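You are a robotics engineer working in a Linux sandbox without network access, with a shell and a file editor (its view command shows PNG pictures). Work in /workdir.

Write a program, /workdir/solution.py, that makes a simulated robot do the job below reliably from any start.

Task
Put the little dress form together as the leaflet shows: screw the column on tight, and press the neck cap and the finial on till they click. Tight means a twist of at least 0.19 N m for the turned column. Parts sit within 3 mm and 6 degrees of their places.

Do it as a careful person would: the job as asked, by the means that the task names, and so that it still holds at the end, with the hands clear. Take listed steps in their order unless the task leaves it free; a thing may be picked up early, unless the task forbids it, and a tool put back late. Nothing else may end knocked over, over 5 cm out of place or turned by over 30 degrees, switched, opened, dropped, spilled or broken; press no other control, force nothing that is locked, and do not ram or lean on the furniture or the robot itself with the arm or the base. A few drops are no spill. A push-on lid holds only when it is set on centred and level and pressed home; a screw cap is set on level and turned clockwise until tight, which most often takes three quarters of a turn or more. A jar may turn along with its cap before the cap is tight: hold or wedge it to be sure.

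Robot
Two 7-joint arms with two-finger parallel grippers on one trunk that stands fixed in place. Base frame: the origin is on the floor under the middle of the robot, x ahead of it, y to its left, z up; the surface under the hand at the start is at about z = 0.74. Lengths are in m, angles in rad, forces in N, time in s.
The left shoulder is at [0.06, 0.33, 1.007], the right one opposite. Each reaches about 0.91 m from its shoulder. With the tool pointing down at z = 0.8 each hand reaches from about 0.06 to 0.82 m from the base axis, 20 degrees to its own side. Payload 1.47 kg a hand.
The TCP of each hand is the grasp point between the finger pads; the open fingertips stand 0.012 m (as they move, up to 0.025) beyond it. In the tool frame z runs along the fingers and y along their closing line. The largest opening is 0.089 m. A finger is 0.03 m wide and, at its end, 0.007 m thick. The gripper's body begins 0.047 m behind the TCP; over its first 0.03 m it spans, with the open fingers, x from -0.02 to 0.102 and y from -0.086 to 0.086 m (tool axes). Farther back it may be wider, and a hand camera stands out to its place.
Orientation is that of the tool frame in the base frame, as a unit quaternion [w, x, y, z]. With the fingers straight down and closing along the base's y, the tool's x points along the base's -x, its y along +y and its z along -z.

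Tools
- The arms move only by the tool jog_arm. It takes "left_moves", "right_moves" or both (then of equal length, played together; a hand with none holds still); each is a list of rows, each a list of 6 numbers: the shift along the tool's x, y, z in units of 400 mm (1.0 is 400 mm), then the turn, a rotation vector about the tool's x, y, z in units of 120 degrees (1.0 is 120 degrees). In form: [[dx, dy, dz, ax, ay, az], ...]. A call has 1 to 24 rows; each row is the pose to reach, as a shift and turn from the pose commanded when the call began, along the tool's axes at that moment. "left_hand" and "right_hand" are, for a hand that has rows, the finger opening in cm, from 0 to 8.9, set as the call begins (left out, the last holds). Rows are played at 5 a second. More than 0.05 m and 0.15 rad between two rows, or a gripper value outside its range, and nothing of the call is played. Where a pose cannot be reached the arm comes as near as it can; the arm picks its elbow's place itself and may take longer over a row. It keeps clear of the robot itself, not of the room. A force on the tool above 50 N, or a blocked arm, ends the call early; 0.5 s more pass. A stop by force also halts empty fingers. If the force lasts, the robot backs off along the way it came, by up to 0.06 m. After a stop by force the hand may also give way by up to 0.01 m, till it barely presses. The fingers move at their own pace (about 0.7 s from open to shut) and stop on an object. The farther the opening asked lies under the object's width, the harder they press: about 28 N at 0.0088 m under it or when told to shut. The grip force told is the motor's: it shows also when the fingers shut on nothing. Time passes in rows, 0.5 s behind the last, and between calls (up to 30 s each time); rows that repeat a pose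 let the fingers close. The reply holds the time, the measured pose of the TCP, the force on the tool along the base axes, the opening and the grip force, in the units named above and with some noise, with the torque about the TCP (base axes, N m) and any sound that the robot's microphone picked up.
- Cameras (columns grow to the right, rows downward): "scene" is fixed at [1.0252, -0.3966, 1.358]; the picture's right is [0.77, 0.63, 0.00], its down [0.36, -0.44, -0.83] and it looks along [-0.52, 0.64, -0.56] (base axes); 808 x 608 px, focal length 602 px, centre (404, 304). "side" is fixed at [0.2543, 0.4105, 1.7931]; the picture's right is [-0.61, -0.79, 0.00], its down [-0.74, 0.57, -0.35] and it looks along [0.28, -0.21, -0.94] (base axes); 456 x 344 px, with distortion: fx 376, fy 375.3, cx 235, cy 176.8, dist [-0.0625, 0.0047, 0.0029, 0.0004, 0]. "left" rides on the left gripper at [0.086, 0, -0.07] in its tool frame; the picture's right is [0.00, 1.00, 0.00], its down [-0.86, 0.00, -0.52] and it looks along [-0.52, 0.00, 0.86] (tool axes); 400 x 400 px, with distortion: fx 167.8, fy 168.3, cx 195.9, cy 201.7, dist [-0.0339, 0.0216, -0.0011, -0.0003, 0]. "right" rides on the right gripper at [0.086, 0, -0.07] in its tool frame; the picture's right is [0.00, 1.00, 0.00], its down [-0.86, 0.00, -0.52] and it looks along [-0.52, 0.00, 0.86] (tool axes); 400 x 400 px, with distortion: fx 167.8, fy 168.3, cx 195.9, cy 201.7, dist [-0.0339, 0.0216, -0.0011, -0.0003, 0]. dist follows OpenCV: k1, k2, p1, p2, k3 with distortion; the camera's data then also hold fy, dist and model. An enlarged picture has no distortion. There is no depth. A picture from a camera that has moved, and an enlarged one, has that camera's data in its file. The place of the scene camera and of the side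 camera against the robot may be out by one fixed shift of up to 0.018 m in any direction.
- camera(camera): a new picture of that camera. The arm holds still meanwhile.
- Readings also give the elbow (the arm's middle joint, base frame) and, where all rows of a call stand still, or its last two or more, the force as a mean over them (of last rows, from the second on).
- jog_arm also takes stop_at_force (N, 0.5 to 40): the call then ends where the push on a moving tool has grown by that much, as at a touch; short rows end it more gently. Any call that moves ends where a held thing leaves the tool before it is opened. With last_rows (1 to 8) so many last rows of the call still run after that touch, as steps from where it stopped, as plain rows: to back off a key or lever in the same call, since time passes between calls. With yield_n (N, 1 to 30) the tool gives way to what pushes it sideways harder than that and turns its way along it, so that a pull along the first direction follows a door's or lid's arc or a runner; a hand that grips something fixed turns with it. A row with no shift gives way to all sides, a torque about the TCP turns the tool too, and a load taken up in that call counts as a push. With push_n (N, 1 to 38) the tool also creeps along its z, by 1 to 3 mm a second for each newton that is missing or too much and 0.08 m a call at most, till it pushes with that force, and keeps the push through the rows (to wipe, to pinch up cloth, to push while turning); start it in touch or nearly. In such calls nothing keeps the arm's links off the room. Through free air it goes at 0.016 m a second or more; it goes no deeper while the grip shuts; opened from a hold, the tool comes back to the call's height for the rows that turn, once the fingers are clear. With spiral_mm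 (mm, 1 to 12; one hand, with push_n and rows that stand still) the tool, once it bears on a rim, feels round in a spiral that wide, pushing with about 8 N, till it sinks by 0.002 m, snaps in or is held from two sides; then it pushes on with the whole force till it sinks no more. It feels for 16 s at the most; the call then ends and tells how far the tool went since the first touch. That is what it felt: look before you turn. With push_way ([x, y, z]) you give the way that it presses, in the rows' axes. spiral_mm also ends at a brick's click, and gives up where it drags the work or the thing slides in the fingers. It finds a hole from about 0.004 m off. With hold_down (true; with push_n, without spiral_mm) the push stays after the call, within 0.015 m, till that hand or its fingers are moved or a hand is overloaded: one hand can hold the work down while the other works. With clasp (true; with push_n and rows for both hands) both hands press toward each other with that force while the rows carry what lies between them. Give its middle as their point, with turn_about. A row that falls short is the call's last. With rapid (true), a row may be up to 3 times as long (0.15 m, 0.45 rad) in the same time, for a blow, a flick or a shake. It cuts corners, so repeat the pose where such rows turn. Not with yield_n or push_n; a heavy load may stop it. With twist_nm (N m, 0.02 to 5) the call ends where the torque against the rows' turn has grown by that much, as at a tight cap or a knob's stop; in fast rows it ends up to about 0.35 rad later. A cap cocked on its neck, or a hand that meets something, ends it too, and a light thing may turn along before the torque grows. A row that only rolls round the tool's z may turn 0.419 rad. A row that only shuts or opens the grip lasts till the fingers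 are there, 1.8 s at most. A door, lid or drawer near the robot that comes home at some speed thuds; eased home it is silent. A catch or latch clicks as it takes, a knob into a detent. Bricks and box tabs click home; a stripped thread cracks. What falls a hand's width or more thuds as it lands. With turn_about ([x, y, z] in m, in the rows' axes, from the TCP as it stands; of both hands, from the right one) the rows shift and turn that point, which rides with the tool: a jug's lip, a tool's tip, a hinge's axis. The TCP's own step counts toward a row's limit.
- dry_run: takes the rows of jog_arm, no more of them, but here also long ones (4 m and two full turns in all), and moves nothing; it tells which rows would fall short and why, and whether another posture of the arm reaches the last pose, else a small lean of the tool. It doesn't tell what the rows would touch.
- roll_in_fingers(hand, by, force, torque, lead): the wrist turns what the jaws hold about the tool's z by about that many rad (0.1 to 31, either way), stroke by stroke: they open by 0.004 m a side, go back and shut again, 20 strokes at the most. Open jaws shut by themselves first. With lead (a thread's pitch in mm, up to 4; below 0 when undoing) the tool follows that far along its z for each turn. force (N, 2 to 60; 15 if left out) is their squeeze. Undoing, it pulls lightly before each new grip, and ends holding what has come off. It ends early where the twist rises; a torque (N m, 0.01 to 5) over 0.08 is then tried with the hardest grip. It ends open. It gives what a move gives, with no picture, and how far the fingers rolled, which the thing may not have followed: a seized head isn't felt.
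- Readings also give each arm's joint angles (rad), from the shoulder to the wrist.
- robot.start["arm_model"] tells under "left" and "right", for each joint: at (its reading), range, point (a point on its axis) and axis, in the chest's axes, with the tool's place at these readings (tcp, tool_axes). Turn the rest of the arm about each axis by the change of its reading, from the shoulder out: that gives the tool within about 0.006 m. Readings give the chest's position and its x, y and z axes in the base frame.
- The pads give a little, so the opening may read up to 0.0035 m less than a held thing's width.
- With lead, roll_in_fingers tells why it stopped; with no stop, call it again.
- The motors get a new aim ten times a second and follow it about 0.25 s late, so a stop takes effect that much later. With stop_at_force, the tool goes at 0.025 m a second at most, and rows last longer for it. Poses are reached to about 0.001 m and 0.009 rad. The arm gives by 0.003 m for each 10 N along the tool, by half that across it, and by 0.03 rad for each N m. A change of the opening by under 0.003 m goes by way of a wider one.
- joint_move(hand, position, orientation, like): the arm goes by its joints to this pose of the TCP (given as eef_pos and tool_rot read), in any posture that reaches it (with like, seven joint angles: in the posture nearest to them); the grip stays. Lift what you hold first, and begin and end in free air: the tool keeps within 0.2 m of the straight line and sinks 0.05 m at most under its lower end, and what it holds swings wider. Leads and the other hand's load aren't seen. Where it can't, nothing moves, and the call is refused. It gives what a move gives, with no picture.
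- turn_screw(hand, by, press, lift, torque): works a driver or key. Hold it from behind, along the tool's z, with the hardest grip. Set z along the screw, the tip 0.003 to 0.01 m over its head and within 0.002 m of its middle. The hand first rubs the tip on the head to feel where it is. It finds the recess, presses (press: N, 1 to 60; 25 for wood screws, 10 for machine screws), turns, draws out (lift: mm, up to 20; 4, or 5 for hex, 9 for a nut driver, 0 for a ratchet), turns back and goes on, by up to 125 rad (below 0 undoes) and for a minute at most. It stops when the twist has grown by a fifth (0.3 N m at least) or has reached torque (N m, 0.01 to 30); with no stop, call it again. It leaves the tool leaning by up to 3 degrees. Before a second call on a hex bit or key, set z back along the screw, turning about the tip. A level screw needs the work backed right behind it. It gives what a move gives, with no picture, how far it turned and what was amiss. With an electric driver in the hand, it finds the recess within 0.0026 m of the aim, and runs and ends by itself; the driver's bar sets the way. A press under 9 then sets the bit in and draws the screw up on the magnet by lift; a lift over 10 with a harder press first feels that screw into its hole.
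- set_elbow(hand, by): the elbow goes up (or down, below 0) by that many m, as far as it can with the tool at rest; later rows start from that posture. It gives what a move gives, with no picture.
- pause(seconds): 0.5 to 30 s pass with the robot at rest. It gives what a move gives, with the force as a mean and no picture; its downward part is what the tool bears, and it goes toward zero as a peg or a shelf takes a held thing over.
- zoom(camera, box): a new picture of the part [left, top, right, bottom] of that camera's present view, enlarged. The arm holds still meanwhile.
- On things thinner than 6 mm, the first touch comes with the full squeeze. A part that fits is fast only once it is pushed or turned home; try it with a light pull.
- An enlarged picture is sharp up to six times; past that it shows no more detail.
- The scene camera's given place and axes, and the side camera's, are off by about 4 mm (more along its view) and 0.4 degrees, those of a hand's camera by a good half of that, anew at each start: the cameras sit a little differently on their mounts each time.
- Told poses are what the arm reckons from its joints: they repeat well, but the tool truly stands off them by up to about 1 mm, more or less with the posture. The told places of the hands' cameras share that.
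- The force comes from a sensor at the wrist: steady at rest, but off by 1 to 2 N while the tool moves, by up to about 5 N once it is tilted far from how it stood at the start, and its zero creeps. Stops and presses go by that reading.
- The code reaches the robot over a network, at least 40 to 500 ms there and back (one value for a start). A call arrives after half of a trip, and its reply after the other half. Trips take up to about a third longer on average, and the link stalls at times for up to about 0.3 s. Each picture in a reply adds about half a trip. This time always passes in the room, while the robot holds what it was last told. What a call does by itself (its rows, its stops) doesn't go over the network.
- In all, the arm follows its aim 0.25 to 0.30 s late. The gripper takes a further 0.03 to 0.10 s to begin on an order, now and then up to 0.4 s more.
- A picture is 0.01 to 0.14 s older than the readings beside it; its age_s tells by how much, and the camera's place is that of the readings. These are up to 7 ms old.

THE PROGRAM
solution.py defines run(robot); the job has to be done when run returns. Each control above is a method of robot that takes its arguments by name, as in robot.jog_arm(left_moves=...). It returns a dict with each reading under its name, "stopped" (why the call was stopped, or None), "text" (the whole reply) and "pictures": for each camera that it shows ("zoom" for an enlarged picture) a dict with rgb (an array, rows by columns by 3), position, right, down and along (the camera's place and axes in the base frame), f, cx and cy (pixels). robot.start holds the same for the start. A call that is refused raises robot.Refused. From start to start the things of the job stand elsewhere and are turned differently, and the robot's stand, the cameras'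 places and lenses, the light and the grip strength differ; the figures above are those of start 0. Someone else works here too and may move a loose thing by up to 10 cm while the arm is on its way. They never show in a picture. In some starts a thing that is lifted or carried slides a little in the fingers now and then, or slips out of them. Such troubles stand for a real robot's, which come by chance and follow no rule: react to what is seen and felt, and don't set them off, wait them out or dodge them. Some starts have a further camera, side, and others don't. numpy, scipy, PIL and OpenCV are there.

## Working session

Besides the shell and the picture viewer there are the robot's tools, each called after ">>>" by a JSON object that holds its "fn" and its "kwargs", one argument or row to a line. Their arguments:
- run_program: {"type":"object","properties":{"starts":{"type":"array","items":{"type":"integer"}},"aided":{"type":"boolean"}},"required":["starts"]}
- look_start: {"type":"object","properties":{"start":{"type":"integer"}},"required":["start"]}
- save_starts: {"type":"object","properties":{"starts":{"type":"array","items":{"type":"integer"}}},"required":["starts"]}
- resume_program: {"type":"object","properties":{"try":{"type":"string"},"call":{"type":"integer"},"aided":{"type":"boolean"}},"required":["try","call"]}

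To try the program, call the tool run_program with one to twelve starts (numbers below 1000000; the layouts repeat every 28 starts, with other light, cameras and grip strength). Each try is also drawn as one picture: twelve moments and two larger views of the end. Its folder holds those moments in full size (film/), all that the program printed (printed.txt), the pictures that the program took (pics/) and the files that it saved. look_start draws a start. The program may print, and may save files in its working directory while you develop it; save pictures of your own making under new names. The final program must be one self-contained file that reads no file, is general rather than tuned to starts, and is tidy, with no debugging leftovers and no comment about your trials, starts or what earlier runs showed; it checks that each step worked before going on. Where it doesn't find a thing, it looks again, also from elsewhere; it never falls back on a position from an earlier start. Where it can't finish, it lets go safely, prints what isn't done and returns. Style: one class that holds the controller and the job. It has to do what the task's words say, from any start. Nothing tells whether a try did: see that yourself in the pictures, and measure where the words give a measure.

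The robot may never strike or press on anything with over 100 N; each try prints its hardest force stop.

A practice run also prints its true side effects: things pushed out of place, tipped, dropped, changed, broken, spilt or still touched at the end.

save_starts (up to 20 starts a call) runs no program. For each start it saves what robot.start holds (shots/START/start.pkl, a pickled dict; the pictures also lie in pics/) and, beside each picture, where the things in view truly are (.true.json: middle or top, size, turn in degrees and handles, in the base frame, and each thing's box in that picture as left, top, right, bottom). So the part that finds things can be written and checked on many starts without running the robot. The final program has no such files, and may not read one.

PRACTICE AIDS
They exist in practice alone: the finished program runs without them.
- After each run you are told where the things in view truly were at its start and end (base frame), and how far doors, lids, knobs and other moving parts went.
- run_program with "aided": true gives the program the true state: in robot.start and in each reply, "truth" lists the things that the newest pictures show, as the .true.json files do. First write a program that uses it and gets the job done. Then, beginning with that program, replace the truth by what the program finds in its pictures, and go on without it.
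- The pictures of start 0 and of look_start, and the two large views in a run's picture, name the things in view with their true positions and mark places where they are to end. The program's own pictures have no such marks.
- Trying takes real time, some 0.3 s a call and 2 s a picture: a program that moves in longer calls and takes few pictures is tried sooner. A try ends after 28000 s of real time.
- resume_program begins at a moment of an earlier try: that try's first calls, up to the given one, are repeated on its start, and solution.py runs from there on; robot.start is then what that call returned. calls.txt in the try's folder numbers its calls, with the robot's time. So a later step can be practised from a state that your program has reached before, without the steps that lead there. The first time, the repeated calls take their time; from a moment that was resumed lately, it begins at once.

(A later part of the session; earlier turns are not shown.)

View /workdir/tmp/a.png

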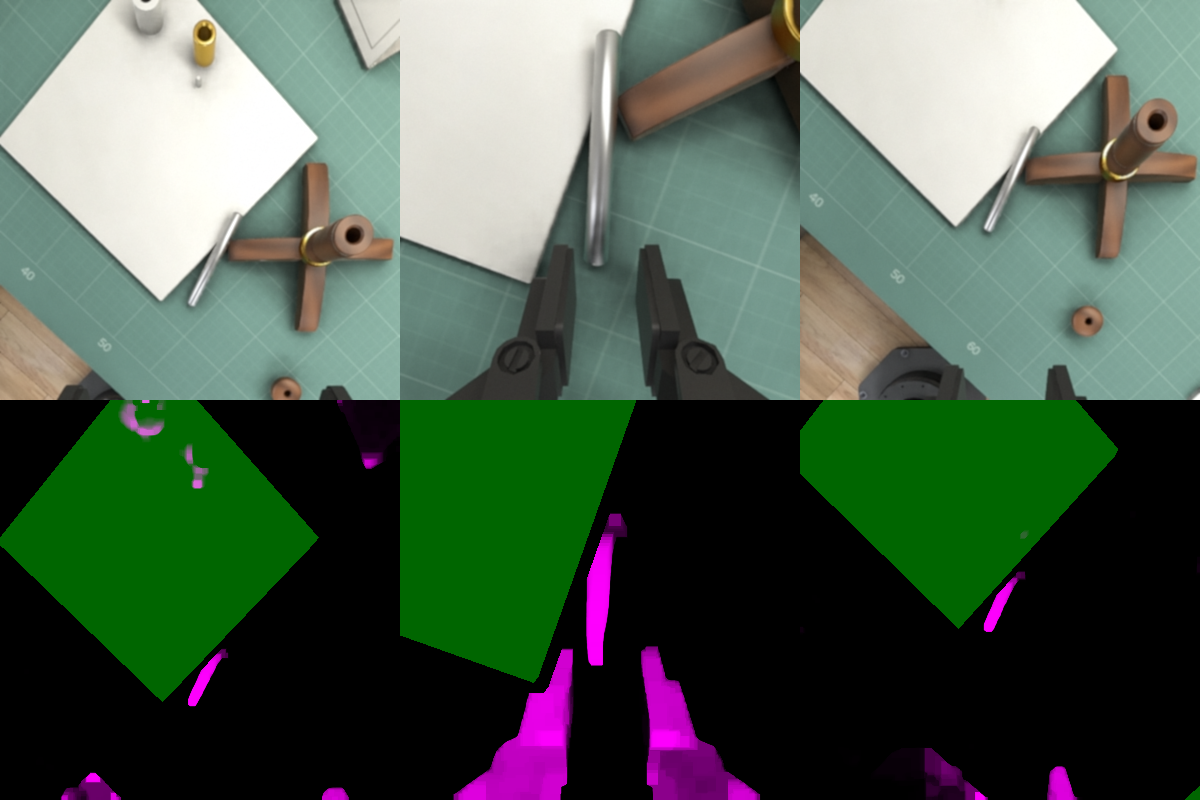

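```bash
cd /workdir && wc -l src/*.py && cat src/b_vision.py
```

```text
   331 src/a_shapes.py
   513 src/b_vision.py
   204 src/c_moving.py
   310 src/d_planning.py
   370 src/e_seeing.py
   485 src/f_job.py
  2213 total


# ---------------------------------------------------------------- pictures

# Where each material lies in log (red / green, blue / green), reckoned from the mat's own tint.
TINTS = {
    'mat': [((0, 0), (0.03, 0))],
    'white': [((0.16, 0.13), (0.25, 0.05))],
    'linen': [((0.24, -0.04), (0.33, -0.1))],
    'wood': [((0.39, -0.03), (0.7, -0.4)), ((0.34, -0.16), (0.52, -0.24))],
    'brass': [((0.06, -0.28), (0.25, -1.3)), ((0.17, -0.26), (0.35, -1.3)), ((0.27, -0.28), (0.55, -1.1))],
}

# Parts that may be taken for one another, by the ends of their names.
KINDS = (('torso',), ('foot',), ('column', 'cap'), ('rosette', 'sleeve', 'finial'), ('pole',))

# Sets of places from which the left hand looks over the table: x, y, z, yaw, tilt. The right hand's are their mirror.
SURVEYS = ([(0.52, 0.26, 1.08, 0, 0.17), (0.36, 0.16, 1.06, 0.25, 0.65)],
           [(0.5, 0.08, 1.09, 0, 0.3), (0.55, 0.36, 1.06, -0.5, 0.5), (0.64, 0.2, 1.04, 0, 0.35)])


def tint_of(rgb):
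    level = np.log(cv2.GaussianBlur(rgb, (0, 0), 0.8) + 8)
    return level[..., (0, 2)] - level[..., 1:2]


def mat_tint(rgb):
    """The commonest greenish tint of a picture."""
    tint = tint_of(rgb.astype(np.float32)).reshape(-1, 2)
    tint = tint[tint[:, 0] < min(-0.05, np.percentile(tint[:, 0], 10) + 0.08)]
    return np.median(tint, axis=0)


def stitch(tiles):
    """One picture from enlargements that were taken from the same place."""
    f = tiles[0]['f']
    corners = [(np.array([[0, 0], t['rgb'].shape[1::-1]]) - (t['cx'], t['cy'])) * f / t['f'] for t in tiles]
    low, high = np.min(corners, axis=(0, 1)) + 2, np.max(corners, axis=(0, 1)) - 2
    size = tuple((high - low).astype(int))
    rgb = np.zeros((size[1], size[0], 3), np.uint8)
    for tile, (corner, _) in zip(tiles, corners):
        cv2.warpAffine(tile['rgb'], np.c_[np.eye(2) * f / tile['f'], corner - low], size, rgb,
                       borderMode=cv2.BORDER_TRANSPARENT)
    return dict(tiles[0], rgb=rgb, cx=-low[0], cy=-low[1])


def make_view(picture, mat):
    rgb = picture['rgb'].astype(np.float32)
    tint = tint_of(rgb) - mat
    gaps = {}
    for stuff, stretches in TINTS.items():
        gaps[stuff] = np.inf
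        for start, end in np.float32(stretches):
            share = np.clip((tint - start) @ (end - start) / length(end - start) ** 2, 0, 1)
            gaps[stuff] = np.minimum(gaps[stuff], ((tint - start - share[..., None] * (end - start)) ** 2).sum(-1))
    nearest = np.min(list(gaps.values()), axis=0)
    odds = {stuff: np.exp((nearest - gap) / 0.003) for stuff, gap in gaps.items()}
    total = sum(odds.values())
    like = {stuff: odd / total for stuff, odd in odds.items()}
    smooth = cv2.GaussianBlur(rgb, (0, 0), 0.8)
    grey = smooth.mean(-1)
    light = np.percentile(grey[::4, ::4], 85)
    glare = np.clip((smooth.min(-1) - 195) / 35, 0, 1)
    like['wood'] += like['linen'] * ramp(grey / light, 0.68, 0.55)   # in shade, wood takes on the mat's green
    like['black'] = like['white'] * np.clip(4 - 7 * grey / light, 0, 1)
    like['white'] = np.maximum(like['white'] - like['black'], glare * (1 - like['mat']))
    for stuff, least in (('linen', 0.55), ('brass', 0)):
        like[stuff] = np.maximum(like[stuff], glare * np.clip(3 * cv2.blur(like[stuff], (21, 21)), least, 0.8))
    red, green, blue = cv2.split(smooth)
    tones = np.dstack([grey, 2 * (red - green), red + green - 2 * blue])
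    return Record(rgb=picture['rgb'], eye=np.array(picture['position']), f=picture['f'],
                  axes=np.c_[picture['right'], picture['down'], picture['along']],
                  middle=np.array([picture['cx'], picture['cy']]), size=np.array(grey.shape[::-1]),
                  like=like, tones=tones / light, hand=[], boards=[])


def likeness(view, stuff):
    """Where a view shows a material. Steel has no tint: it is grey and narrow on the mat, or dark on a board."""
    if stuff != 'steel':
        return view.like[stuff]
    wide, thin = (np.ones((int(size * MM * view.f / (view.eye[2] - TABLE)) | 1,) * 2) for size in (25, 4.5))
    board, grey = covered(view, view.boards), view.like['white'] + view.like['black']
    narrow = cv2.morphologyEx(grey * (1 - cv2.dilate(board, thin, iterations=2)), cv2.MORPH_TOPHAT, wide)
    dark = grey * ramp(cv2.morphologyEx(view.tones[..., 0], cv2.MORPH_BLACKHAT, wide), 0.08, 0.2)
    rods = cv2.morphologyEx(narrow + dark * cv2.erode(board, thin, iterations=4), cv2.MORPH_CLOSE, thin)
    return cv2.morphologyEx(rods, cv2.MORPH_OPEN, thin)


def project(view, points):
    local = (points - view.eye) @ view.axes
    return local[..., :2] / np.maximum(local[..., 2:], 1e-3) * view.f + view.middle


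def in_picture(view, pixels, margin=2):
    return ((pixels > margin) & (pixels < view.size - 1 - margin)).all(-1)


def share_in(view, item):
    return in_picture(view, project(view, apply(item.pose, item.points))).mean()


def on_level(view, pixels, height):
    """Where the rays of these pixels meet a level plane."""
    pixels = np.asarray(pixels, float)
    rays = np.concatenate([(pixels - view.middle) / view.f, np.ones_like(pixels[..., :1])], -1) @ view.axes.T
    return view.eye + rays * (height - view.eye[2]) / np.minimum(rays[..., 2:], -1e-3)


def sample(image, pixels):
    return cv2.remap(image, pixels.astype(np.float32), None, cv2.INTER_LINEAR, borderMode=cv2.BORDER_REPLICATE)


def silhouette(polygons, corner, size, scale=1.0):
    mask = np.zeros(tuple(size[::-1]), np.uint8)
    for polygon in polygons:
        fixed = np.clip(np.round((polygon - corner) * scale * 16), -1e6, 1e6).astype(np.int32)
        cv2.fillConvexPoly(mask, cv2.convexHull(fixed), 1, shift=4)
    return mask


def covered(view, things):
    polygons = [project(view, apply(t.pose, p.points)) for t in things for p in t.pieces]
    return silhouette(polygons, 0, view.size)


def hidden(eye, points, things):
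    """Which of the points one of the things hides from the eye."""
    blocked = np.zeros(len(points), bool)
    for item in things:
        back = inverse(item.pose)
        start, rays = apply(back, eye), (points - eye) @ item.pose[:3, :3]
        near = np.flatnonzero(length(np.cross(unit(rays), item.centre - start)) < item.radius)
        for solid in item.pieces if len(near) else ():
            rate = rays[near] @ solid.planes[:, :3].T + 1e-12
            meet = -(solid.planes[:, :3] @ start + solid.planes[:, 3]) / rate
            enter = np.where(rate < 0, meet, 0).max(1)
            blocked[near] |= enter < np.where(rate > 0, meet, 1).min(1)
    return blocked


def edges_of(item, view, others):
    """Points on the outline and rims of a thing that a view should show."""
    corners = [apply(item.pose, p.points) for p in item.pieces]
    pixels = [project(view, c) for c in corners]
    spacing = max(0.6 * MM, item.radius / 40)
    stuffs = [p.stuff for p in item.pieces]
    low = np.maximum(np.vstack(pixels).min(0) - 4, 0)
    size = (np.minimum(np.vstack(pixels).max(0) + 4, view.size) - low).astype(int)
    if size.min() < 4:
        return None
    masks = {stuff: silhouette([p for p, s in zip(pixels, stuffs) if s == stuff], low, size) for stuff in set(stuffs)}
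    found = []
    for points, flat, stuff in zip(corners, pixels, stuffs):
        loop = points[cv2.convexHull(flat.astype(np.float32), returnPoints=False)[:, 0]]
        sides = np.roll(loop, -1, 0) - loop
        spans = length(np.cross(sides, unit(loop - view.eye)))
        ends = np.cumsum(spans)
        at = np.arange(spacing / 2, ends[-1], spacing)
        side = np.searchsorted(ends, at)
        spots = loop[side] + sides[side] * (1 - (ends[side] - at) / spans[side])[:, None]
        out = unit(np.cross(sides[side], spots - view.eye))
        beside = spots + out * (1.8 * length(spots - view.eye) / view.f)[:, None]
        free = sample(masks[stuff], (project(view, beside) - low)[None])[0] == 0
        found.append((spots[free], out[free], stuff, 2 * MM))
    for edge in item.rims:
        every = max(1, round(spacing / length(edge.points[1] - edge.points[0])))
        spots = apply(item.pose, edge.points[::every])
        out = unit(np.cross(edge.along[::every] @ item.pose[:3, :3].T, spots - view.eye))
        found.append((spots, out, edge.kind, edge.sunk))
    spots, out = (np.vstack([f[k] for f in found]) for k in (0, 1))
    stuff, sunk = (np.concatenate([np.full(len(f[0]), f[k]) for f in found]) for k in (2, 3))
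    keep = np.flatnonzero(in_picture(view, project(view, spots)))
    probes = spots - unit(spots - view.eye) * sunk[:, None] + out * (0.3 * MM * np.isin(stuff, stuffs))[:, None]
    own = keep[stuff[keep] != item.stuff]
    keep = np.setdiff1d(keep, own[hidden(view.eye, probes[own], [item])])
    whole = len(keep)
    screens = [other for other in (*others, *view.hand) if other.name != item.name]
    keep = keep[~hidden(view.eye, probes[keep] + out[keep] * 0.5 * MM, screens)]
    if len(keep) < 8:
        return None
    return Record(spots=spots[keep], out=out[keep], stuff=stuff[keep], spacing=spacing, share=len(keep) / whole)


def find_edges(view, edges, reach):
    """Across each expected edge: where the picture has edges, and how well they suit."""
    pixel = np.median(length(edges.spots - view.eye)) / view.f
    count = int(reach / pixel) + 5
    offsets = np.arange(-count, count + 1) * pixel
    centre = project(view, edges.spots)
    across = project(view, edges.spots + edges.out * pixel) - centre
    lines = centre[:, None] + across[:, None] * np.arange(-count, count + 1)[:, None]
    aside = unit(across[:, None, ::-1] * [1, -1]) * 1.5
    profile = sum(sample(view.tones, lines + k * aside) for k in (-1, 0, 1)) / 3
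    slope = length(np.gradient(profile, axis=1))
    bands = edges.stuff == 'band'
    red = profile[bands, :, 1] - 0.7 * profile[bands, :, 2]
    half = int(0.7 * MM / pixel) + 2
    slope[bands] = 0.5 * np.maximum(red - (np.roll(red, half, 1) + np.roll(red, -half, 1)) / 2, 0)
    before, after = np.roll(slope, 1, 1), np.roll(slope, -1, 1)
    place = offsets + pixel * np.clip((after - before) / (4 * slope - 2 * before - 2 * after + 1e-9), -0.5, 0.5)
    worth = (slope > before) & (slope >= after) & in_picture(view, lines)
    worth = worth * slope ** 2 / (slope ** 2 + 0.03 ** 2)
    worth[:, :4] = worth[:, -4:] = 0
    for stuff in set(edges.stuff):
        rows = edges.stuff == stuff
        if stuff in view.like:
            like = cv2.blur(sample(view.like[stuff], lines[rows]), (3, 1))
            inside, beyond = np.roll(like, 3, 1), np.roll(like, -3, 1)
            worth[rows] *= 0.1 + inside * (0.9 - 0.6 * beyond)
    return place, worth, pixel


def leeway(shift, twist, axes=np.eye(3)):
    """How firmly a pose is known, from its spreads along and about the given axes."""
    both = np.kron(np.eye(2), axes[:3, :3])
    spreads = np.r_[np.broadcast_to(shift, 3) * MM, np.broadcast_to(twist, 3) * DEG]
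    return both @ np.diag(spreads ** -2.0) @ both.T


def fit(item, pose, views, firmness, others=(), reach=4 * MM, slack=0.25 * MM, pivot=None):
    """Move a model from a first guess till its edges lie on those in the views."""
    pivot = item.centre if pivot is None else pivot
    moved = np.zeros(6)
    for span in (reach, max(reach / 2.5, 2 * slack), 2 * slack):
        centre, rows = apply(pose, pivot), []
        for view in views:
            edges = edges_of(posed(item, pose), view, others)
            if edges:
                place, worth, pixel = find_edges(view, edges, 1.5 * span)
                lever = np.c_[edges.out, np.cross(edges.spots - centre, edges.out)]
                rows.append((lever, place, worth, np.hypot(slack, 0.6 * pixel), edges))
        if not rows:
            return Record(pose=pose, score=0.0, merit=0.0, seen=0.0)
        step = np.zeros(6)
        for width in span * np.array([0.7, 0.6, 0.5, 0.4, 0.3]):
            matrix, pull, support = firmness.copy(), -firmness @ moved, []
            for lever, place, worth, noise, edges in rows:
                weights = worth * np.exp(-0.5 * ((place - (lever @ step)[:, None]) / max(width, 1.5 * noise)) ** 2)
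                best = np.arange(len(place)), weights.argmax(1)
                support.append(weights[best])
                weighed = lever.T * weights[best] * min(1, edges.spacing / (8 * MM)) / noise ** 2
                matrix, pull = matrix + weighed @ lever, pull + weighed @ place[best]
            step = np.linalg.solve(matrix, pull)
        pose, moved = shifted(turned(pose, step[3:], centre), step[:3]), moved + step
        support, outline = np.concatenate(support), np.concatenate([row[4].stuff == item.stuff for row in rows])
        result = Record(pose=pose, score=support.mean(), merit=support.sum() / (0.4 + 0.6 * outline).sum(),
                        seen=max(row[4].share for row in rows))
    return result


def match(item, poses, view, others, radius):
    """Slide each pose, on its level, to where its silhouette best covers the thing's material."""
    centre = apply(poses[0], item.centre)
    pixel = length(centre - view.eye) / view.f
    scale = min(1.0, pixel / max(0.7 * MM, item.radius / 40))
    half = (1.25 * (radius + item.radius) + 6 * MM) / pixel
    corner, size = project(view, centre) - half, np.full(2, int(2 * half * scale))
    window = np.c_[np.eye(2), -corner] * scale
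    clear = cv2.warpAffine(1 - covered(view, [*others, *view.hand]), window, tuple(size)).astype(np.float32)
    like = cv2.warpAffine(likeness(view, item.stuff), window, tuple(size)) * clear
    reach, found = max(1, int(radius / pixel * scale)), []
    for pose in poses:
        mask = silhouette([project(view, apply(pose, p.points)) for p in item.pieces], corner, size, scale)
        mask = mask[reach:-reach, reach:-reach].astype(np.float32)
        border = cv2.dilate(mask, np.ones((9, 9))) - mask
        x, y = cv2.minMaxLoc(cv2.matchTemplate(like - 0.4 * clear, mask - 0.2 * border, cv2.TM_CCORR))[3]
        under = np.s_[y:y + len(mask), x:x + len(mask)]
        whole = (mask * (0.2 + 0.8 * clear[under]) + border * like[under]).sum() + 1
        middle = apply(pose, item.centre)
        there = on_level(view, project(view, middle) + (np.array([x, y]) - reach) / scale, middle[2])
        found.append(Record(pose=shifted(pose, there - middle), overlap=(mask * like[under]).sum() / whole))
    return sorted(found, key=lambda f: -f.overlap)


def blobs(view, stuff, others, table):
    """Patches of one material on the table that the known things do not explain: middle and area of each."""
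    known = cv2.dilate(covered(view, [*others, *view.hand]), np.ones((7, 7)))
    spots = on_level(view, np.dstack(np.meshgrid(*map(np.arange, view.size))), TABLE)[..., :2]
    within = ((spots > table[0]) & (spots < table[1])).all(-1)
    mask = np.uint8((cv2.blur(likeness(view, stuff), (3, 3)) > 0.45) & (known == 0) & within)
    _, _, facts, middles = cv2.connectedComponentsWithStats(cv2.morphologyEx(mask, cv2.MORPH_CLOSE, np.ones((5, 5))))
    return [(middle, fact[cv2.CC_STAT_AREA]) for middle, fact in zip(middles[1:], facts[1:])]


# The table's top as a grid of cells, for a map of where the mat shows.
CELL = 4 * MM
CELLS = np.dstack([*np.mgrid[0.2:1.2:CELL, -0.9:0.9:CELL], np.full((250, 450), TABLE)])


def mat_map(views):
    shown = np.zeros(CELLS.shape[:2], np.float32)
    for view in views:
        pixels = project(view, CELLS)
        usable = in_picture(view, pixels) & (pixels[..., 1] < view.middle[1] + 0.3 * view.f)
        shown = np.maximum(shown, sample(view.like['mat'], pixels) * usable)
    return shown


def extent_of(views):
    """The lowest and highest x and y at which the mat shows."""
    shown = cv2.morphologyEx(np.uint8(mat_map(views) > 0.6), cv2.MORPH_OPEN, np.ones((9, 9)))
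    return np.percentile(CELLS[shown > 0][:, :2], (0.2, 99.8), axis=0)


def find_patch(mat, low, high, yaws, open_behind=False):
    """The pose at which a rectangle best covers a gap in the mat's map, with mat round it."""
    count = int((length(np.maximum(np.abs(low), np.abs(high))) + 0.02) / CELL)
    grid, mat = np.dstack(np.mgrid[-count:count + 1, -count:count + 1]) * CELL, np.pad(mat, count)
    best = Record(score=-1)
    for yaw in yaws:
        local = grid @ turn(Z * yaw)[:2, :2]
        out = np.maximum(low - local, local - high).max(-1)
        inner, border = out < 0, (out > 0) & (out < 0.016) & ~(open_behind & (local[..., 1] > high[1]))
        pattern = np.float32(border / border.sum() - inner / inner.sum())
        _, score, _, at = cv2.minMaxLoc(cv2.matchTemplate(mat, pattern, cv2.TM_CCORR))
        if score > best.score:
            best = Record(score=score, pose=frame(CELLS[at[::-1]], turn(Z * yaw)))
    return best


def apart(item, first, second):
    """The angle between two attitudes of a part, leaving aside turns that do not show."""
    if item.ways is None:
        along = first[:3, 2] @ second[:3, 2]
        return np.arccos(np.clip(abs(along) if item.either_end else along, -1, 1))
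    twins = (np.eye(3), np.diag([-1, -1, 1]))[:1 if item.stuff == 'linen' else 2]
    return min(length(turn_of(first[:3, :3] @ twin @ second[:3, :3].T)) for twin in twins)


def lean_of(pose):
    return np.arccos(np.clip(pose[2, 2], -1, 1))


def middle_of(item):
    return apply(item.pose, item.centre)


def cell_of(points):
    cells = np.clip(np.round((points - CELLS[0, 0])[..., :2] / CELL), 0, np.subtract(CELLS.shape[:2], 1))
    return tuple(np.moveaxis(cells.astype(int), -1, 0))


# ---------------------------------------------------------------- arms

SIDES = {'left': 1, 'right': -1}
REACH = 0.632        # from shoulder to wrist
ELBOW = 0.11         # how far the arm stands out round its elbow
LIFT = 25 * MM       # how far a part is lifted before it is carried
HOVER = 12 * MM      # how far over its mouth a part is lined up
STANDOFF = 40 * MM   # how far back the hand waits before it goes round a part
SLACK = 14 * MM      # how much wider than a part the fingers open
AMPLE = 30 * MM      # room beyond which more is of no use
TIGHT = 0.23         # the twist aimed at for the column, in N m
CANTS = np.array([-28, -14, 14, 28]) * DEG


def aimed(place, yaw, lean=(0, 0)):
    """A tool pose: fingers down and camera toward yaw, then leant about a level axis."""
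    return frame(place, turn((*lean[:2], 0)) @ turn(Z * yaw) @ np.diag([1, -1, -1]))


def yaw_of(tools):
    x, z = tools[..., :3, 0], tools[..., :3, 2]
    return heading(x + z * x[..., 2:] / np.maximum(1 - z[..., 2:], 1e-6))


def backed(tool, by):
    return shifted(tool, -by * tool[:3, 2])


def wrist_of(tools, shoulder):
    place, z = tools[..., :3, 3], tools[..., :3, 2]
    out = (place - shoulder) * (1, 1, 0)
    return place - 0.247 * z - 0.076 * unit(out - z * (out * z).sum(-1, keepdims=True))


def elbow_of(wrist, shoulder):
    """Where the elbow is when it stands as high as it can."""
    span, line = length(wrist - shoulder)[..., None], unit(wrist - shoulder)
    along = np.clip((span ** 2 + 0.298 ** 2 - 0.351 ** 2) / (2 * span), -0.298, 0.298)
    return shoulder + along * line + np.sqrt(0.298 ** 2 - along ** 2) * unit(Z - line * line[..., 2:])


def reckon(arm, angles):
    """Where an arm's model puts the tool at these joint angles."""
    pose = frame()
    for angle, at, point, axis in zip(angles, arm['at'], arm['point'], arm['axis']):
        pose = pose @ turned(frame(), np.multiply(axis, angle - at), np.array(point))
    return pose @ frame(arm['tcp'], np.transpose(arm['tool_axes']))


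def rolled_over(angles):
    return abs(angles[4]) > np.pi / 2


def bent_back(angles):
    """Whether the forearm has rolled over with the wrist bent the wrong way, where it soon meets its limit."""
    return rolled_over(angles) and angles[5] < 0


def plain_posture(arm, tool, near):
    """The joint angles for a tool pose at which the upper arm is not rolled, and so the elbow is up."""
    def miss(angles):
        change = inverse(tool) @ reckon(arm, angles)
        return np.r_[change[:3, 3], 0.3 * turn_of(change), angles[2]]

    facing = heading(tool[:3, 3] - arm['point'][0]) * arm['axis'][0][2]
    half = np.copysign(np.pi, near[4])
    wrist = near[4:] * (1, -1, 1) + (-half, 0, half) if bent_back(near) else near[4:]
    return least_squares(miss, np.r_[facing, 0, 0, near[3], wrist]).x


def off_line(points, start, end):
    share = np.clip((points - start) @ (end - start) / length(end - start) ** 2, 0, 1)
    return length(points - start - share[..., None] * (end - start))


def strain(tools, shoulder, leave=0):
    """How awkward tool poses are for the arm; without end beyond its limits, which a leave of 1 draws wider."""
    tilt = np.arccos(np.clip(-tools[..., 2, 2], -1, 1))
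    roll = abs(wrap(yaw_of(tools) - heading(tools[..., :3, 3] - shoulder)))
    stretch = length(wrist_of(tools, shoulder) - shoulder)
    camera_low = np.maximum(-tools[..., 2, 0], 0)
    cost = 0.6 * tilt + 1.2 * tilt ** 2 + 2 * camera_low ** 2 + 0.06 * roll ** 2
    cost += 0.4 * ramp(stretch, REACH - 0.03, REACH)
    within = (stretch < REACH + 6 * MM * leave) & (stretch > 0.2) & (tilt < (61 + 7 * leave) * DEG)
    return np.where(within & (roll < 2.7 - 0.5 * tilt + 0.15 * leave), cost, np.inf)


def between(start, goal, step):
    """Tool poses from one stance to another; a stance is place, lean and yaw."""
    change = goal - start
    count = int(max(length(change[:3]) / step, (length(change[3:5]) + abs(change[5])) / 0.135)) + 1
    return [aimed(stance[:3], stance[5], stance[3:5]) for stance in np.linspace(start, goal, count + 1)[1:]]


def crowding(room, leave=0):
    """What it costs to work with so little room."""
    return np.where(room < (3 - 4 * leave) * MM, np.inf, np.maximum(1.5 - room / (10 * MM), 0) ** 2)


def distance_to(model, poses, points):
    """How near a model comes to the points in any of these poses."""
    least = AMPLE
    for back in inverse(np.array(poses)):
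        local = apply(back, points)
        local = local[((local > model.low - least) & (local < model.high + least)).all(1)]
        least = outside(model, local).min(initial=least)
        if least <= 0:
            break
    return least


def cloud_of(things):
    return np.vstack([np.empty((0, 3)), *(apply(item.pose, item.cloud) for item in things)])


# The frame in which a foot that lies on its side is gripped, and its grips there.
SIDEWAYS = frame(13 * MM * Z, turn(X * np.pi / 2))
SIDE_GRIPS = [grip(-8, 8, out) for out in (-32, 32)]


def holds_on(item, pitch, sideways):
    """Tool poses in a grip's frame, closing along its y at this pitch, and what each costs for its small grip."""
    if (pitch, sideways) not in item.holds:
        grips, cloud = (SIDE_GRIPS, apply(inverse(SIDEWAYS), item.cloud)) if sideways else (item.grips, item.cloud)
        axes, tip, tools, costs = turn(Y * pitch) @ np.diag([-1, 1, -1]), finger_reach(item.width), [], []
        for line, aside, depth in product(grips, (0, -5, 5, -10, 10), (-4, -1, 1, 2.5, 4, 6, 8, 11, 15, 20)):
            middle = line.mean(0)
            tool = frame(middle - axes @ (aside * MM, 0, tip - depth * MM), axes)
            x, _, z = ((line - tool[:3, 3]) @ axes).T
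            inside = np.minimum(14.8 * MM - abs(x), tip - 1.1 * MM - z)
            pad = ramp(inside, 0, 1.5 * MM).mean() * length(line[-1] - line[0])
            if pad > 3 * MM and distance_to(make_hand(item.width + 5 * MM), [tool], cloud) > 1.2 * MM:
                lever = abs(middle[0]) / 0.1 + 0.3 * (middle[0] * axes[0, 0] > 0)
                tools.append(tool)
                costs.append(8 * MM / pad + abs(aside) / 25 + abs(depth) / 80 + lever)
        item.holds[pitch, sideways] = np.reshape(tools, (-1, 4, 4)), np.array(costs)
    return item.holds[pitch, sideways]


def is_foot(item):
    return item.name.endswith('foot')


def grasps_on(item, cants):
    """All grasps from above: tool pose, hold, cost, and a number for the tool's attitude.

    Cant is a tilt across the pads that the part gives way to.
    """
    poses = [item.pose, item.pose @ turned(frame(), X * np.pi, item.centre)][:1 + item.either_end]
    spins = (0, np.pi) if is_foot(item) else heading(item.pose[2]) + np.arange(24) * 15 * DEG
    found = [(np.empty((0, 4, 4)), np.empty((0, 4, 4)), [], [])]
    for pose, spin, sideways in product(poses, spins, range(1 + is_foot(item))):
        base = spun(pose @ SIDEWAYS if sideways else pose, spin)
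        own = frame() if item.ways is None else inverse(pose) @ base
        for pitch, cant in product(np.arange(-180, 180, 7.5) * DEG, cants):
            if base[2, :3] @ (np.sin(pitch) * np.cos(cant), -np.sin(cant), np.cos(pitch) * np.cos(cant)) > 0.48:
                holds, costs = holds_on(item, pitch, sideways)
                axis = base[:3, :3] @ (np.cos(pitch), 0, -np.sin(pitch))
                tools = turned(base, axis * cant, apply(pose, item.grips[0].mean(0) * Z)) @ holds
                costs = costs + 3 * abs(cant) + 2 * tools[:, 2, 1] ** 2
                found.append((tools, inverse(own @ holds), costs, np.full(len(costs), len(found))))
    return map(np.concatenate, zip(*found))


def tipped(item, lean):
    """The attitudes in which a held round part leans so far between the pads; any other stays as it lies."""
    return [turn(Y * way * lean) for way in (-1, 1)] if item.ways is None else [item.pose[:3, :3]]


def cheapest(grasps):
    return min(filter(None, grasps), key=lambda grasp: grasp.cost, default=None)
```

```bash
cd /workdir && cat src/e_seeing.py
```

```text
    # ------------------------------------------------------------ what is where

    def known(self, *but):
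        """The things whose places are known, other than the given ones and what a hand holds."""
        skip = [item.name for item in (*but, self.held) if item]
        arm = [] if self.resting(self.other_hand()) else self.other_arm()
        things = [*self.parts, *self.boards, self.leaflet, *arm]
        return [item for item in things if item.pose is not None and item.name not in skip]

    def obstacles(self):
        """Points on all that the hand at work could run into."""
        return cloud_of(self.known() + (self.other_arm() if self.resting(self.other_hand()) else []))

    def lose(self, item):
        item.last_seen, item.pose = middle_of(item), None
        self.missing.append(item)

    def give_up_place(self, item):
        self.mirages.append((item.name, middle_of(item)))
        self.lose(item)
        raise Setback(f'the {item.name} is not where it was seen')

    def floor(self, points, margin=0.0):
        """The height of the mat or a board under each point."""
        height = np.full(points.shape[:-1], TABLE)
        for board in self.boards:
            if board.pose is not None:
                out = abs((points - board.pose[:3, 3]) @ board.pose[:3, :2]) - board.high[:2]
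                height[np.maximum(out[..., 0], out[..., 1]) < margin] = TABLE + BOARD
        return height

    def settled(self, item, axes, spot):
        """The pose of a thing that rests in this attitude with its middle over a spot."""
        pose = frame(spot - axes @ item.centre, axes)
        points = apply(pose, item.points)
        under = self.floor(points) if item.ways is None and 0.2 < lean_of(pose) < 0.6 else self.floor(spot[None])
        return shifted(pose, Z * (under - points[:, 2]).max())

    def along_ray(self, item, axes, view, pixel):
        """The resting pose in this attitude whose middle shows at a pixel."""
        height = TABLE + item.centre[2]
        for _ in range(3):
            pose = self.settled(item, axes, on_level(view, pixel, height))
            height = apply(pose, item.centre)[2]
        return shifted(pose, on_level(view, pixel, height) - apply(pose, item.centre))

    def guesses(self, item, view, pixel, radius):
        """The few resting poses that best cover a part's material near a pixel."""
        poses, step = [], 4 if item.stuff == 'steel' else 10 if item.radius > 0.05 else 20
        for rest in item.rests:
            level = abs(np.sin(rest)) < 0.01
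            ends_alike = level and is_foot(item) or item.stuff == 'steel'
            yaws = np.arange(0, 1 if level and item.ways is None else 180 if ends_alike else 360, step) * DEG
            poses += [self.along_ray(item, turn(Z * yaw) @ turn(X * rest), view, pixel) for yaw in yaws]
        found, kept = match(item, poses, view, self.known(item, *self.boards), radius), []
        for guess in found:
            twin = any(apart(item, guess.pose, other.pose) < DEG *
                       (20 if lean_of(guess.pose) * lean_of(other.pose) < 1e-6 else 50) for other in kept)
            if guess.overlap > max(0.4, 0.8 * found[0].overlap) and not twin:
                pixel = project(view, apply(guess.pose, item.centre))
                kept.append(Record(pose=self.along_ray(item, guess.pose[:3, :3], view, pixel), overlap=guess.overlap))
        upright, leaning = ([guess for guess in kept if (lean_of(guess.pose) > DEG) == leans]
                            for leans in (False, True))
        return upright[:3] + leaning[:3]

    def judge(self, item, guess, views):
        """Fit a guess as resting squarely and, if that is clearly better, as leaning on something."""
        others, reach = self.known(item), max(2 * MM, item.radius / 12)
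        best = square = fit(item, guess.pose, views, leeway((5, 5, 0.7), (0.2, 0.2, 10)), others, reach)
        if square.score < (0.55 if item.stuff == 'steel' else 0.8):
            loose = fit(item, square.pose, views, leeway((5, 5, 3), (8, 8, 10)), others, reach)
            best = loose if loose.score > square.score + 0.1 else square
        best.guess = Record(pose=square.pose, overlap=guess.overlap)
        best.pose = shifted(best.pose, Z * max(0, TABLE - apply(best.pose, item.points)[:, 2].min()))
        best.worth = best.merit * np.sqrt(guess.overlap * min(1, 0.3 + best.seen))
        best.worth *= 1 if lean_of(best.pose) < 0.1 else 0.88
        return best

    def sightings(self, group, view):
        """For each patch of a view, what it could be among a group of parts of one material."""
        for pixel, count in blobs(view, group[0].stuff, self.known(*self.boards), self.table):
            spot = on_level(view, pixel, TABLE + 0.015)
            area, found = count * (length(spot - view.eye) / view.f) ** 2, []
            in_reach = min(length((spot - shoulder)[:2]) for shoulder in self.shoulders.values()) < 0.86
            for item in group if in_reach else ():
                sides = np.sort(item.high - item.low)
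                if 0.2 * sides[0] * sides[1] < area < 5 * sides[1] * sides[2] + 0.004 * (item.stuff == 'wood'):
                    radius = max(0.6 * item.radius, min(1.5 * np.sqrt(area) - item.radius, 0.06))
                    guesses = self.guesses(item, view, pixel, radius)
                    found += [(item, self.judge(item, guess, [view])) for guess in guesses]
            if found:
                yield found

    def cross_check(self, item, result, views):
        """The worth of a sighting over all the views that should show it; each may be a little off."""
        fits = [fit(item, result.pose, [view], leeway((3, 3, 1), 1), self.known(item), 5 * MM) for view in views]
        shares = [f.seen * share_in(view, posed(item, f.pose)) ** 2 for f, view in zip(fits, views)]
        merits = [f.merit / result.merit for f in fits]
        doubts = sum(length(place - apply(result.pose, item.centre)) < 0.015
                     for name, place in self.mirages if name == item.name)
        return result.worth * np.average([*merits, 0.8], weights=[*shares, 0.2]) * 0.7 ** doubts

    def detect(self, views, wanted):
        """Look for the wanted parts all over these views."""
        for item in wanted:
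            item.pose = None
        for names in KINDS:
            group, found = [item for item in wanted if item.name.endswith(names)], []
            for view in views if group else ():
                for patch in self.sightings(group, view):
                    top = max(result.worth for _, result in patch)
                    found += [(self.cross_check(item, result, views) * (result.worth / top) ** 2, item, result.pose)
                              for item, result in patch if result.worth > max(0.25, 0.6 * top)]
            for worth, item, pose in sorted(found, key=lambda f: -f[0]):
                taken = any(outside(other, apply(inverse(other.pose) @ pose, item.centre[None]))[0] < 4 * MM
                            for other in self.parts if other.pose is not None and other is not self.held)
                if item.pose is None and not taken and worth > 0.25:
                    item.pose = pose

    def find_fixtures(self, views, wide_views):
        """Find the table's edges, the boards, the leaflet and the pole in its holder."""
        self.table = extent_of(views + wide_views)
        mat, pole = mat_map(views + wide_views), self.parts[4]
        patch = find_patch(mat, self.leaflet.low[:2], (0.21, -0.06), np.arange(-150, -30, 2) * DEG, open_behind=True)
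        if patch.score > 0.6:
            firmness = leeway((10, 10, 0.3), (0.05, 0.05, 2))
            self.leaflet.pose = fit(self.leaflet, patch.pose, wide_views, firmness, reach=20 * MM).pose
        for board, quarters in zip(self.boards, ((0, 1, 2, 3), (0, 2))):
            patch = find_patch(mat, board.low[:2], board.high[:2], np.arange(0, 360 / len(quarters), 3) * DEG)
            board.pose, found = None, []
            for view, quarter in product(views if patch.score > 0.4 else (), quarters):
                result = fit(board, spun(patch.pose, quarter * np.pi / 2), [view],
                             leeway((6, 6, 0.5), (0.05, 0.05, 3)), self.known(), 7 * MM)
                result.worth = result.score * result.seen * share_in(view, posed(board, result.pose))
                if len(quarters) == 4:
                    result.pole = fit(pole, result.pose @ HOLDER, [view],
                                      leeway((1.5, 1.5, 0.5), 0.5), [posed(board, result.pose)], 2 * MM)
                    result.worth *= result.pole.score
                found.append(result)
            if found:
                best = max(found, key=lambda f: f.worth)
                board.pose = best.pose
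                if len(quarters) == 4:
                    pole.pose = best.pole.pose

    # ------------------------------------------------------------ looking

    def enlarge(self, box):
        picture = self.call('zoom', camera=self.hand, box=[int(side) for side in box])['pictures']['zoom']
        right, down, along, position = (self.tool() @ self.cameras[self.hand].mount)[:3].T
        return dict(picture, position=position, right=right, down=down, along=along)

    def view_of(self, picture):
        view = make_view(picture, self.cameras[self.hand].mat)
        view.hand = [posed(make_fingers(self.held.width if self.held else self.opening()), self.tool())]
        view.hand += [posed(self.held, self.held.pose)] if self.held else []
        view.boards = [board for board in self.boards if board.pose is not None]
        return view

    def look(self, points, margin):
        """An enlarged view of these points and a margin round them."""
        camera = self.cameras[self.hand]
        lens, local = camera.lens, apply(inverse(self.tool() @ camera.mount), points)
        depth = np.maximum(local[:, 2:], 0.04)
        rays = np.clip(local[:, :2] / depth, -1.1, 1.1)
        spread = (rays ** 2).sum(1, keepdims=True)
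        bulge = 1 + lens['dist'][0] * spread + lens['dist'][1] * spread ** 2
        pixels = rays * bulge * lens['f'] + (lens['cx'], lens['cy'])
        low, high = (pixels - margin * lens['f'] / depth).min(0), (pixels + margin * lens['f'] / depth).max(0)
        size = len(lens['rgb'])
        half = int(np.clip((high - low).max() / 2, size / 12 + 1, size / 3))
        middle = np.clip((low + high) / 2, half, size - half).round()
        return self.view_of(self.enlarge([*middle - half, *middle + half]))

    def calibrate(self):
        """Find how the camera truly sits, from where it shows the fingers; gives a wide view as well."""
        camera = self.cameras[self.hand]
        self.travel(aimed((0.55, 0.22 * SIDES[self.hand], 1.06), 0) @ frame(axes=turn(Y * 0.7)), 0.089)
        wide = self.enlarge([0, 0, *camera.lens['rgb'].shape[1::-1]])
        camera.mat = mat_tint(wide['rgb'])
        tool, fingers = self.tool(), make_fingers(self.opening())
        view, seen = self.look(apply(tool, [(0.008, 0, 0.012)]), 0.065), tool
        for reach in (9, 2.5, 1):
            seen = fit(fingers, seen, [view], leeway(3, 0.01), reach=reach * MM).pose
        camera.mount = shifted(camera.mount, fingers.centre - apply(inverse(tool) @ seen, fingers.centre))
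        return self.view_of(wide)

    def overview(self, places):
        """Views of the table from these places: x, y, z, yaw and tilt, as they are for the left hand."""
        views, side, lens = [], SIDES[self.hand], self.cameras[self.hand].lens
        tile, middle = int(0.75 * lens['f']), int(lens['cx'])
        for x, y, z, yaw, tilt in places:
            ahead = np.clip(self.table[0, 0] - 0.44, 0, 0.07)
            tool = aimed((x + ahead, y * side, z), yaw * side) @ frame(axes=turn(Y * tilt))
            if self.room(self.hand, [tool], self.opening(), cloud_of(self.known())) > 20 * MM:
                self.travel(tool)
                corners = product((middle - tile + 2, middle), (0, tile - 2))
                views.append(self.view_of(stitch([self.enlarge((u, v, u + tile, v + tile)) for u, v in corners])))
        return views

    def hands(self):
        return sorted(SIDES, key=lambda hand: hand != self.hand)

    def survey(self):
        views, wide_views = [], []
        for hand in self.hands():
            self.use(hand)
            wide_views.append(self.calibrate())
            views += self.overview(SURVEYS[0])
        self.find_fixtures(views, wide_views)
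        self.detect(views, [item for item in self.parts if item.stuff != 'steel'])
        self.missing = [item for item in self.parts if item.pose is None]

    def look_toward(self, point, distance, margin):
        """A view all round a point, from above and a little to the robot's side."""
        out = unit((point - self.shoulders[self.hand]) * (1, 1, 0))
        like = aimed(point, heading(out)) @ frame(axes=turn(Y * 0.4))
        self.travel(self.viewpoint(point - 0.3 * distance * out, like, distance))
        return self.look(point[None], margin)

    def find_among(self, item, poses):
        """See whether a part stands in one of these poses, which are all near the first."""
        view = self.look_toward(apply(poses[0], item.centre), 0.12 + 1.5 * item.radius, 0.03 + item.radius)
        best = max((fit(item, pose, [view], leeway((1.5, 1.5, 2), (1, 1, 5)), self.known()) for pose in poses),
                   key=lambda result: result.merit)
        if best.merit > 0.5:
            item.pose = best.pose

    def sockets(self, item):
        """Poses into which a part may have dropped: onto its guide, perhaps askew, or back into its holder."""
        if self.placed and item is self.parts[self.placed]:
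            yaws = np.arange(0, 1 if item.ways is None else 180 if is_foot(item) else 360, 10) * DEG
            rises = (0, 20 * MM) if is_foot(item) else (3 * MM * bool(item.joint),)
            yield [shifted(self.seat_of(item, yaw), Z * rise) for yaw, rise in product(yaws, rises)]
        if item.stuff == 'steel' and self.boards[0].pose is not None:
            yield [self.boards[0].pose @ HOLDER]

    def search(self, item):
        """Find a part again: on the stand, round where it was last, then all over the table from several places."""
        spot, item.last_seen = item.last_seen, None
        if spot is not None:
            for poses in self.sockets(item):
                with suppress(Setback):
                    if item.pose is None and length(spot[:2] - poses[0][:2, 3]) < 0.04:
                        self.find_among(item, poses)
            with suppress(Setback):
                if item.pose is None:
                    self.detect([self.look_toward(np.r_[spot[:2], TABLE + 0.02], 0.26, 0.17)], [item])
                if item.pose is None and item.stuff == 'steel':
                    offsets = product((0, -7, 7, -14, 14), repeat=2)
                    self.find_among(item, [self.settled(item, np.eye(3), spot + MM * np.r_[xy, 0]) for xy in offsets])
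        for places in SURVEYS:
            if item.pose is None:
                loose = [other for other in self.parts[self.placed:] if other.stuff != 'steel' or other is item]
                views = []
                for hand in self.hands():
                    self.use(hand)
                    views += self.overview(places)
                before = [other.pose for other in loose]
                self.detect(views, loose)
                for other, pose in zip(loose, before):
                    other.pose = pose if other.pose is None else other.pose
        if item.pose is None:
            raise Setback(f'the {item.name} is nowhere to be seen')

    def touch_up(self, view, but):
        """Correct the places of the loose things that a close view shows."""
        for item in self.known(but, self.leaflet, *self.parts[:self.placed]):
            if share_in(view, item) > 0.3:
                result = fit(item, item.pose, [view], leeway((3, 3, 0.3), (0.1, 0.1, 1)), self.known(item), 5 * MM)
                if result.score > 0.55 and result.seen > 0.5:
                    item.pose = result.pose

    def recognise(self, item, view):
        """How a part may lie, best first, if a close view shows it where it is thought to be.

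        What two views have settled before is not lightly given up for what this one suggests.
        """
        pose, item.pose = item.pose, None
        pixel, radius = project(view, apply(pose, item.centre)), max(12 * MM, 0.3 * item.radius)
        if item.stuff == 'steel' and abs(pose[2, 2]) > 0.9:
            found = [self.judge(item, Record(pose=shifted(pose, MM * np.r_[offset, 0]), overlap=1), [view])
                     for offset in product((-4, 0, 4), repeat=2)]
            rivals = []
        else:
            if self.placed and length((pose - self.site)[:2, 3]) < 0.02:
                guesses = [Record(pose=pose, overlap=1)]
            else:
                guesses = match(item, [pose], view, self.known(*self.boards), radius)
            guesses += self.guesses(item, view, pixel, radius)
            found = [self.judge(item, guess, [view]) for guess in guesses]
            names = next(names for names in KINDS if item.name.endswith(names))
            rivals = [(self.judge(other, guess, [view]), other) for other in self.parts[self.placed:]
                      if other is not item and other.name.endswith(names)
                      for guess in self.guesses(other, view, pixel, radius)]
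        trusted = found[0] if pose is item.confirmed else None
        found.sort(key=lambda result: -result.worth * (1.5 if result is trusted else 1))
        result, rival = max(rivals, key=lambda rival: rival[0].worth, default=(Record(worth=0), None))
        if result.worth > max(0.4, 1.2 * found[0].worth):
            item.pose, rival.pose = rival.pose, result.pose
            raise Setback(f'what was taken for the {item.name} is the {rival.name}')
        item.pose = found[0].pose if found[0].worth > 0.35 else pose
        return [result.guess for result in found[:4] if result.worth > max(0.35, 0.7 * found[0].worth)]

    def confirm(self, item, guesses, views):
        """Settle how a part lies from two views; tells whether it is as the first guess had it."""
        found = [self.judge(item, guess, views) for guess in guesses]
        best = max(found, key=lambda result: result.worth * (1.06 if result is found[0] else 1))
        if fit(item, best.pose, views[-1:], leeway(0.5, 0.5), self.known(item), 1.5 * MM).score < 0.3:
            self.give_up_place(item)
        same = best is found[0] and apart(item, best.pose, item.pose) < 8 * DEG
        item.pose = item.confirmed = best.pose
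        return same

    def measure_hold(self, view):
        """Find how the held part sits in the fingers; it may have slid down or swung about their closing line."""
        item, tool, others = self.held, self.tool(), self.known()
        pose, closing = tool @ self.hold, tool[:3, 1]
        line = np.vstack(item.grips)
        pad = line[length(apply(self.hold, line) - Z * (finger_reach(item.width) - 8 * MM)).argmin()]
        down = unit(closing * closing[2] - Z)
        shifts = leeway((0.5, 0.3, 3), 1, np.c_[np.cross(closing, down), closing, down])[:3, :3]

        def attempt(start, swung, reach):
            spin, axis = (2, start[:3, 2]) if item.stuff == 'linen' else (0.2, tool[:3, 2])
            firmness = leeway(1, (0.2, swung, spin), np.c_[np.cross(closing, axis), closing, axis])
            firmness[:3, :3] = shifts
            return fit(item, start, [view], firmness, others, reach, pivot=pad)

        best = attempt(pose, 0.3, 2.5 * MM)
        loose = [attempt(best.pose, 6, 2.5 * MM)]
        if best.score < 0.7:
            loose += [attempt(shifted(turned(pose, closing * angle, apply(pose, pad)), down * slide), 6, 3 * MM)
                      for angle, slide in product(np.array([0, -8, 8, -20, 20, -40, 40]) * DEG, (0, 4 * MM, 9 * MM))]
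        other = max(loose, key=lambda result: result.score * min(1, 2 * result.seen))
        best = other if other.score > best.score + 0.06 else best
        if best.score < (0.5 if item.stuff == 'brass' else 0.3):
            raise Setback(f'the {item.name} does not show in the fingers as it should')
        self.hold, item.pose = inverse(tool) @ best.pose, best.pose

    def find_foot(self, views, reach=5 * MM):
        """Fit the studded foot and move the whole stand with it; tells whether it was there."""
        foot = self.parts[0]
        result = fit(foot, foot.pose, views, leeway((3, 3, 0.4), (0.05, 0.05, 3)), self.known(), reach)
        if result.merit > 0.45:
            self.move_stand(result.pose)
        return result.merit > 0.45

    def move_stand(self, pose):
        change = pose @ inverse(self.parts[0].pose)
        for item in self.parts[:self.placed]:
            item.pose = change @ item.pose
        self.site = pose

    def find_guide(self, guide, views):
        firmness = leeway((1.5, 1.5, 0.6 if self.tight or not guide.joint else 2), (0.1, 0.1, 2))
        result = fit(guide, guide.pose, views, firmness, self.known(), 3 * MM, pivot=Z * guide.high[2])
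        if result.score > 0.35:
            guide.pose = result.pose
        return result.score > 0.35

    def find_feet_again(self, view, radius):
        """Move the stand to where a wide view shows its feet."""
        foot = self.parts[0]
        poses = [spun(foot.pose, angle) for angle in np.arange(-40, 41, 5) * DEG]
        others = self.known(*self.boards, *self.parts[:self.placed])
        found = match(self.cross if self.placed > 1 else foot, poses, view, others, radius)
        if found[0].overlap > 0.3:
            self.move_stand(found[0].pose)
```

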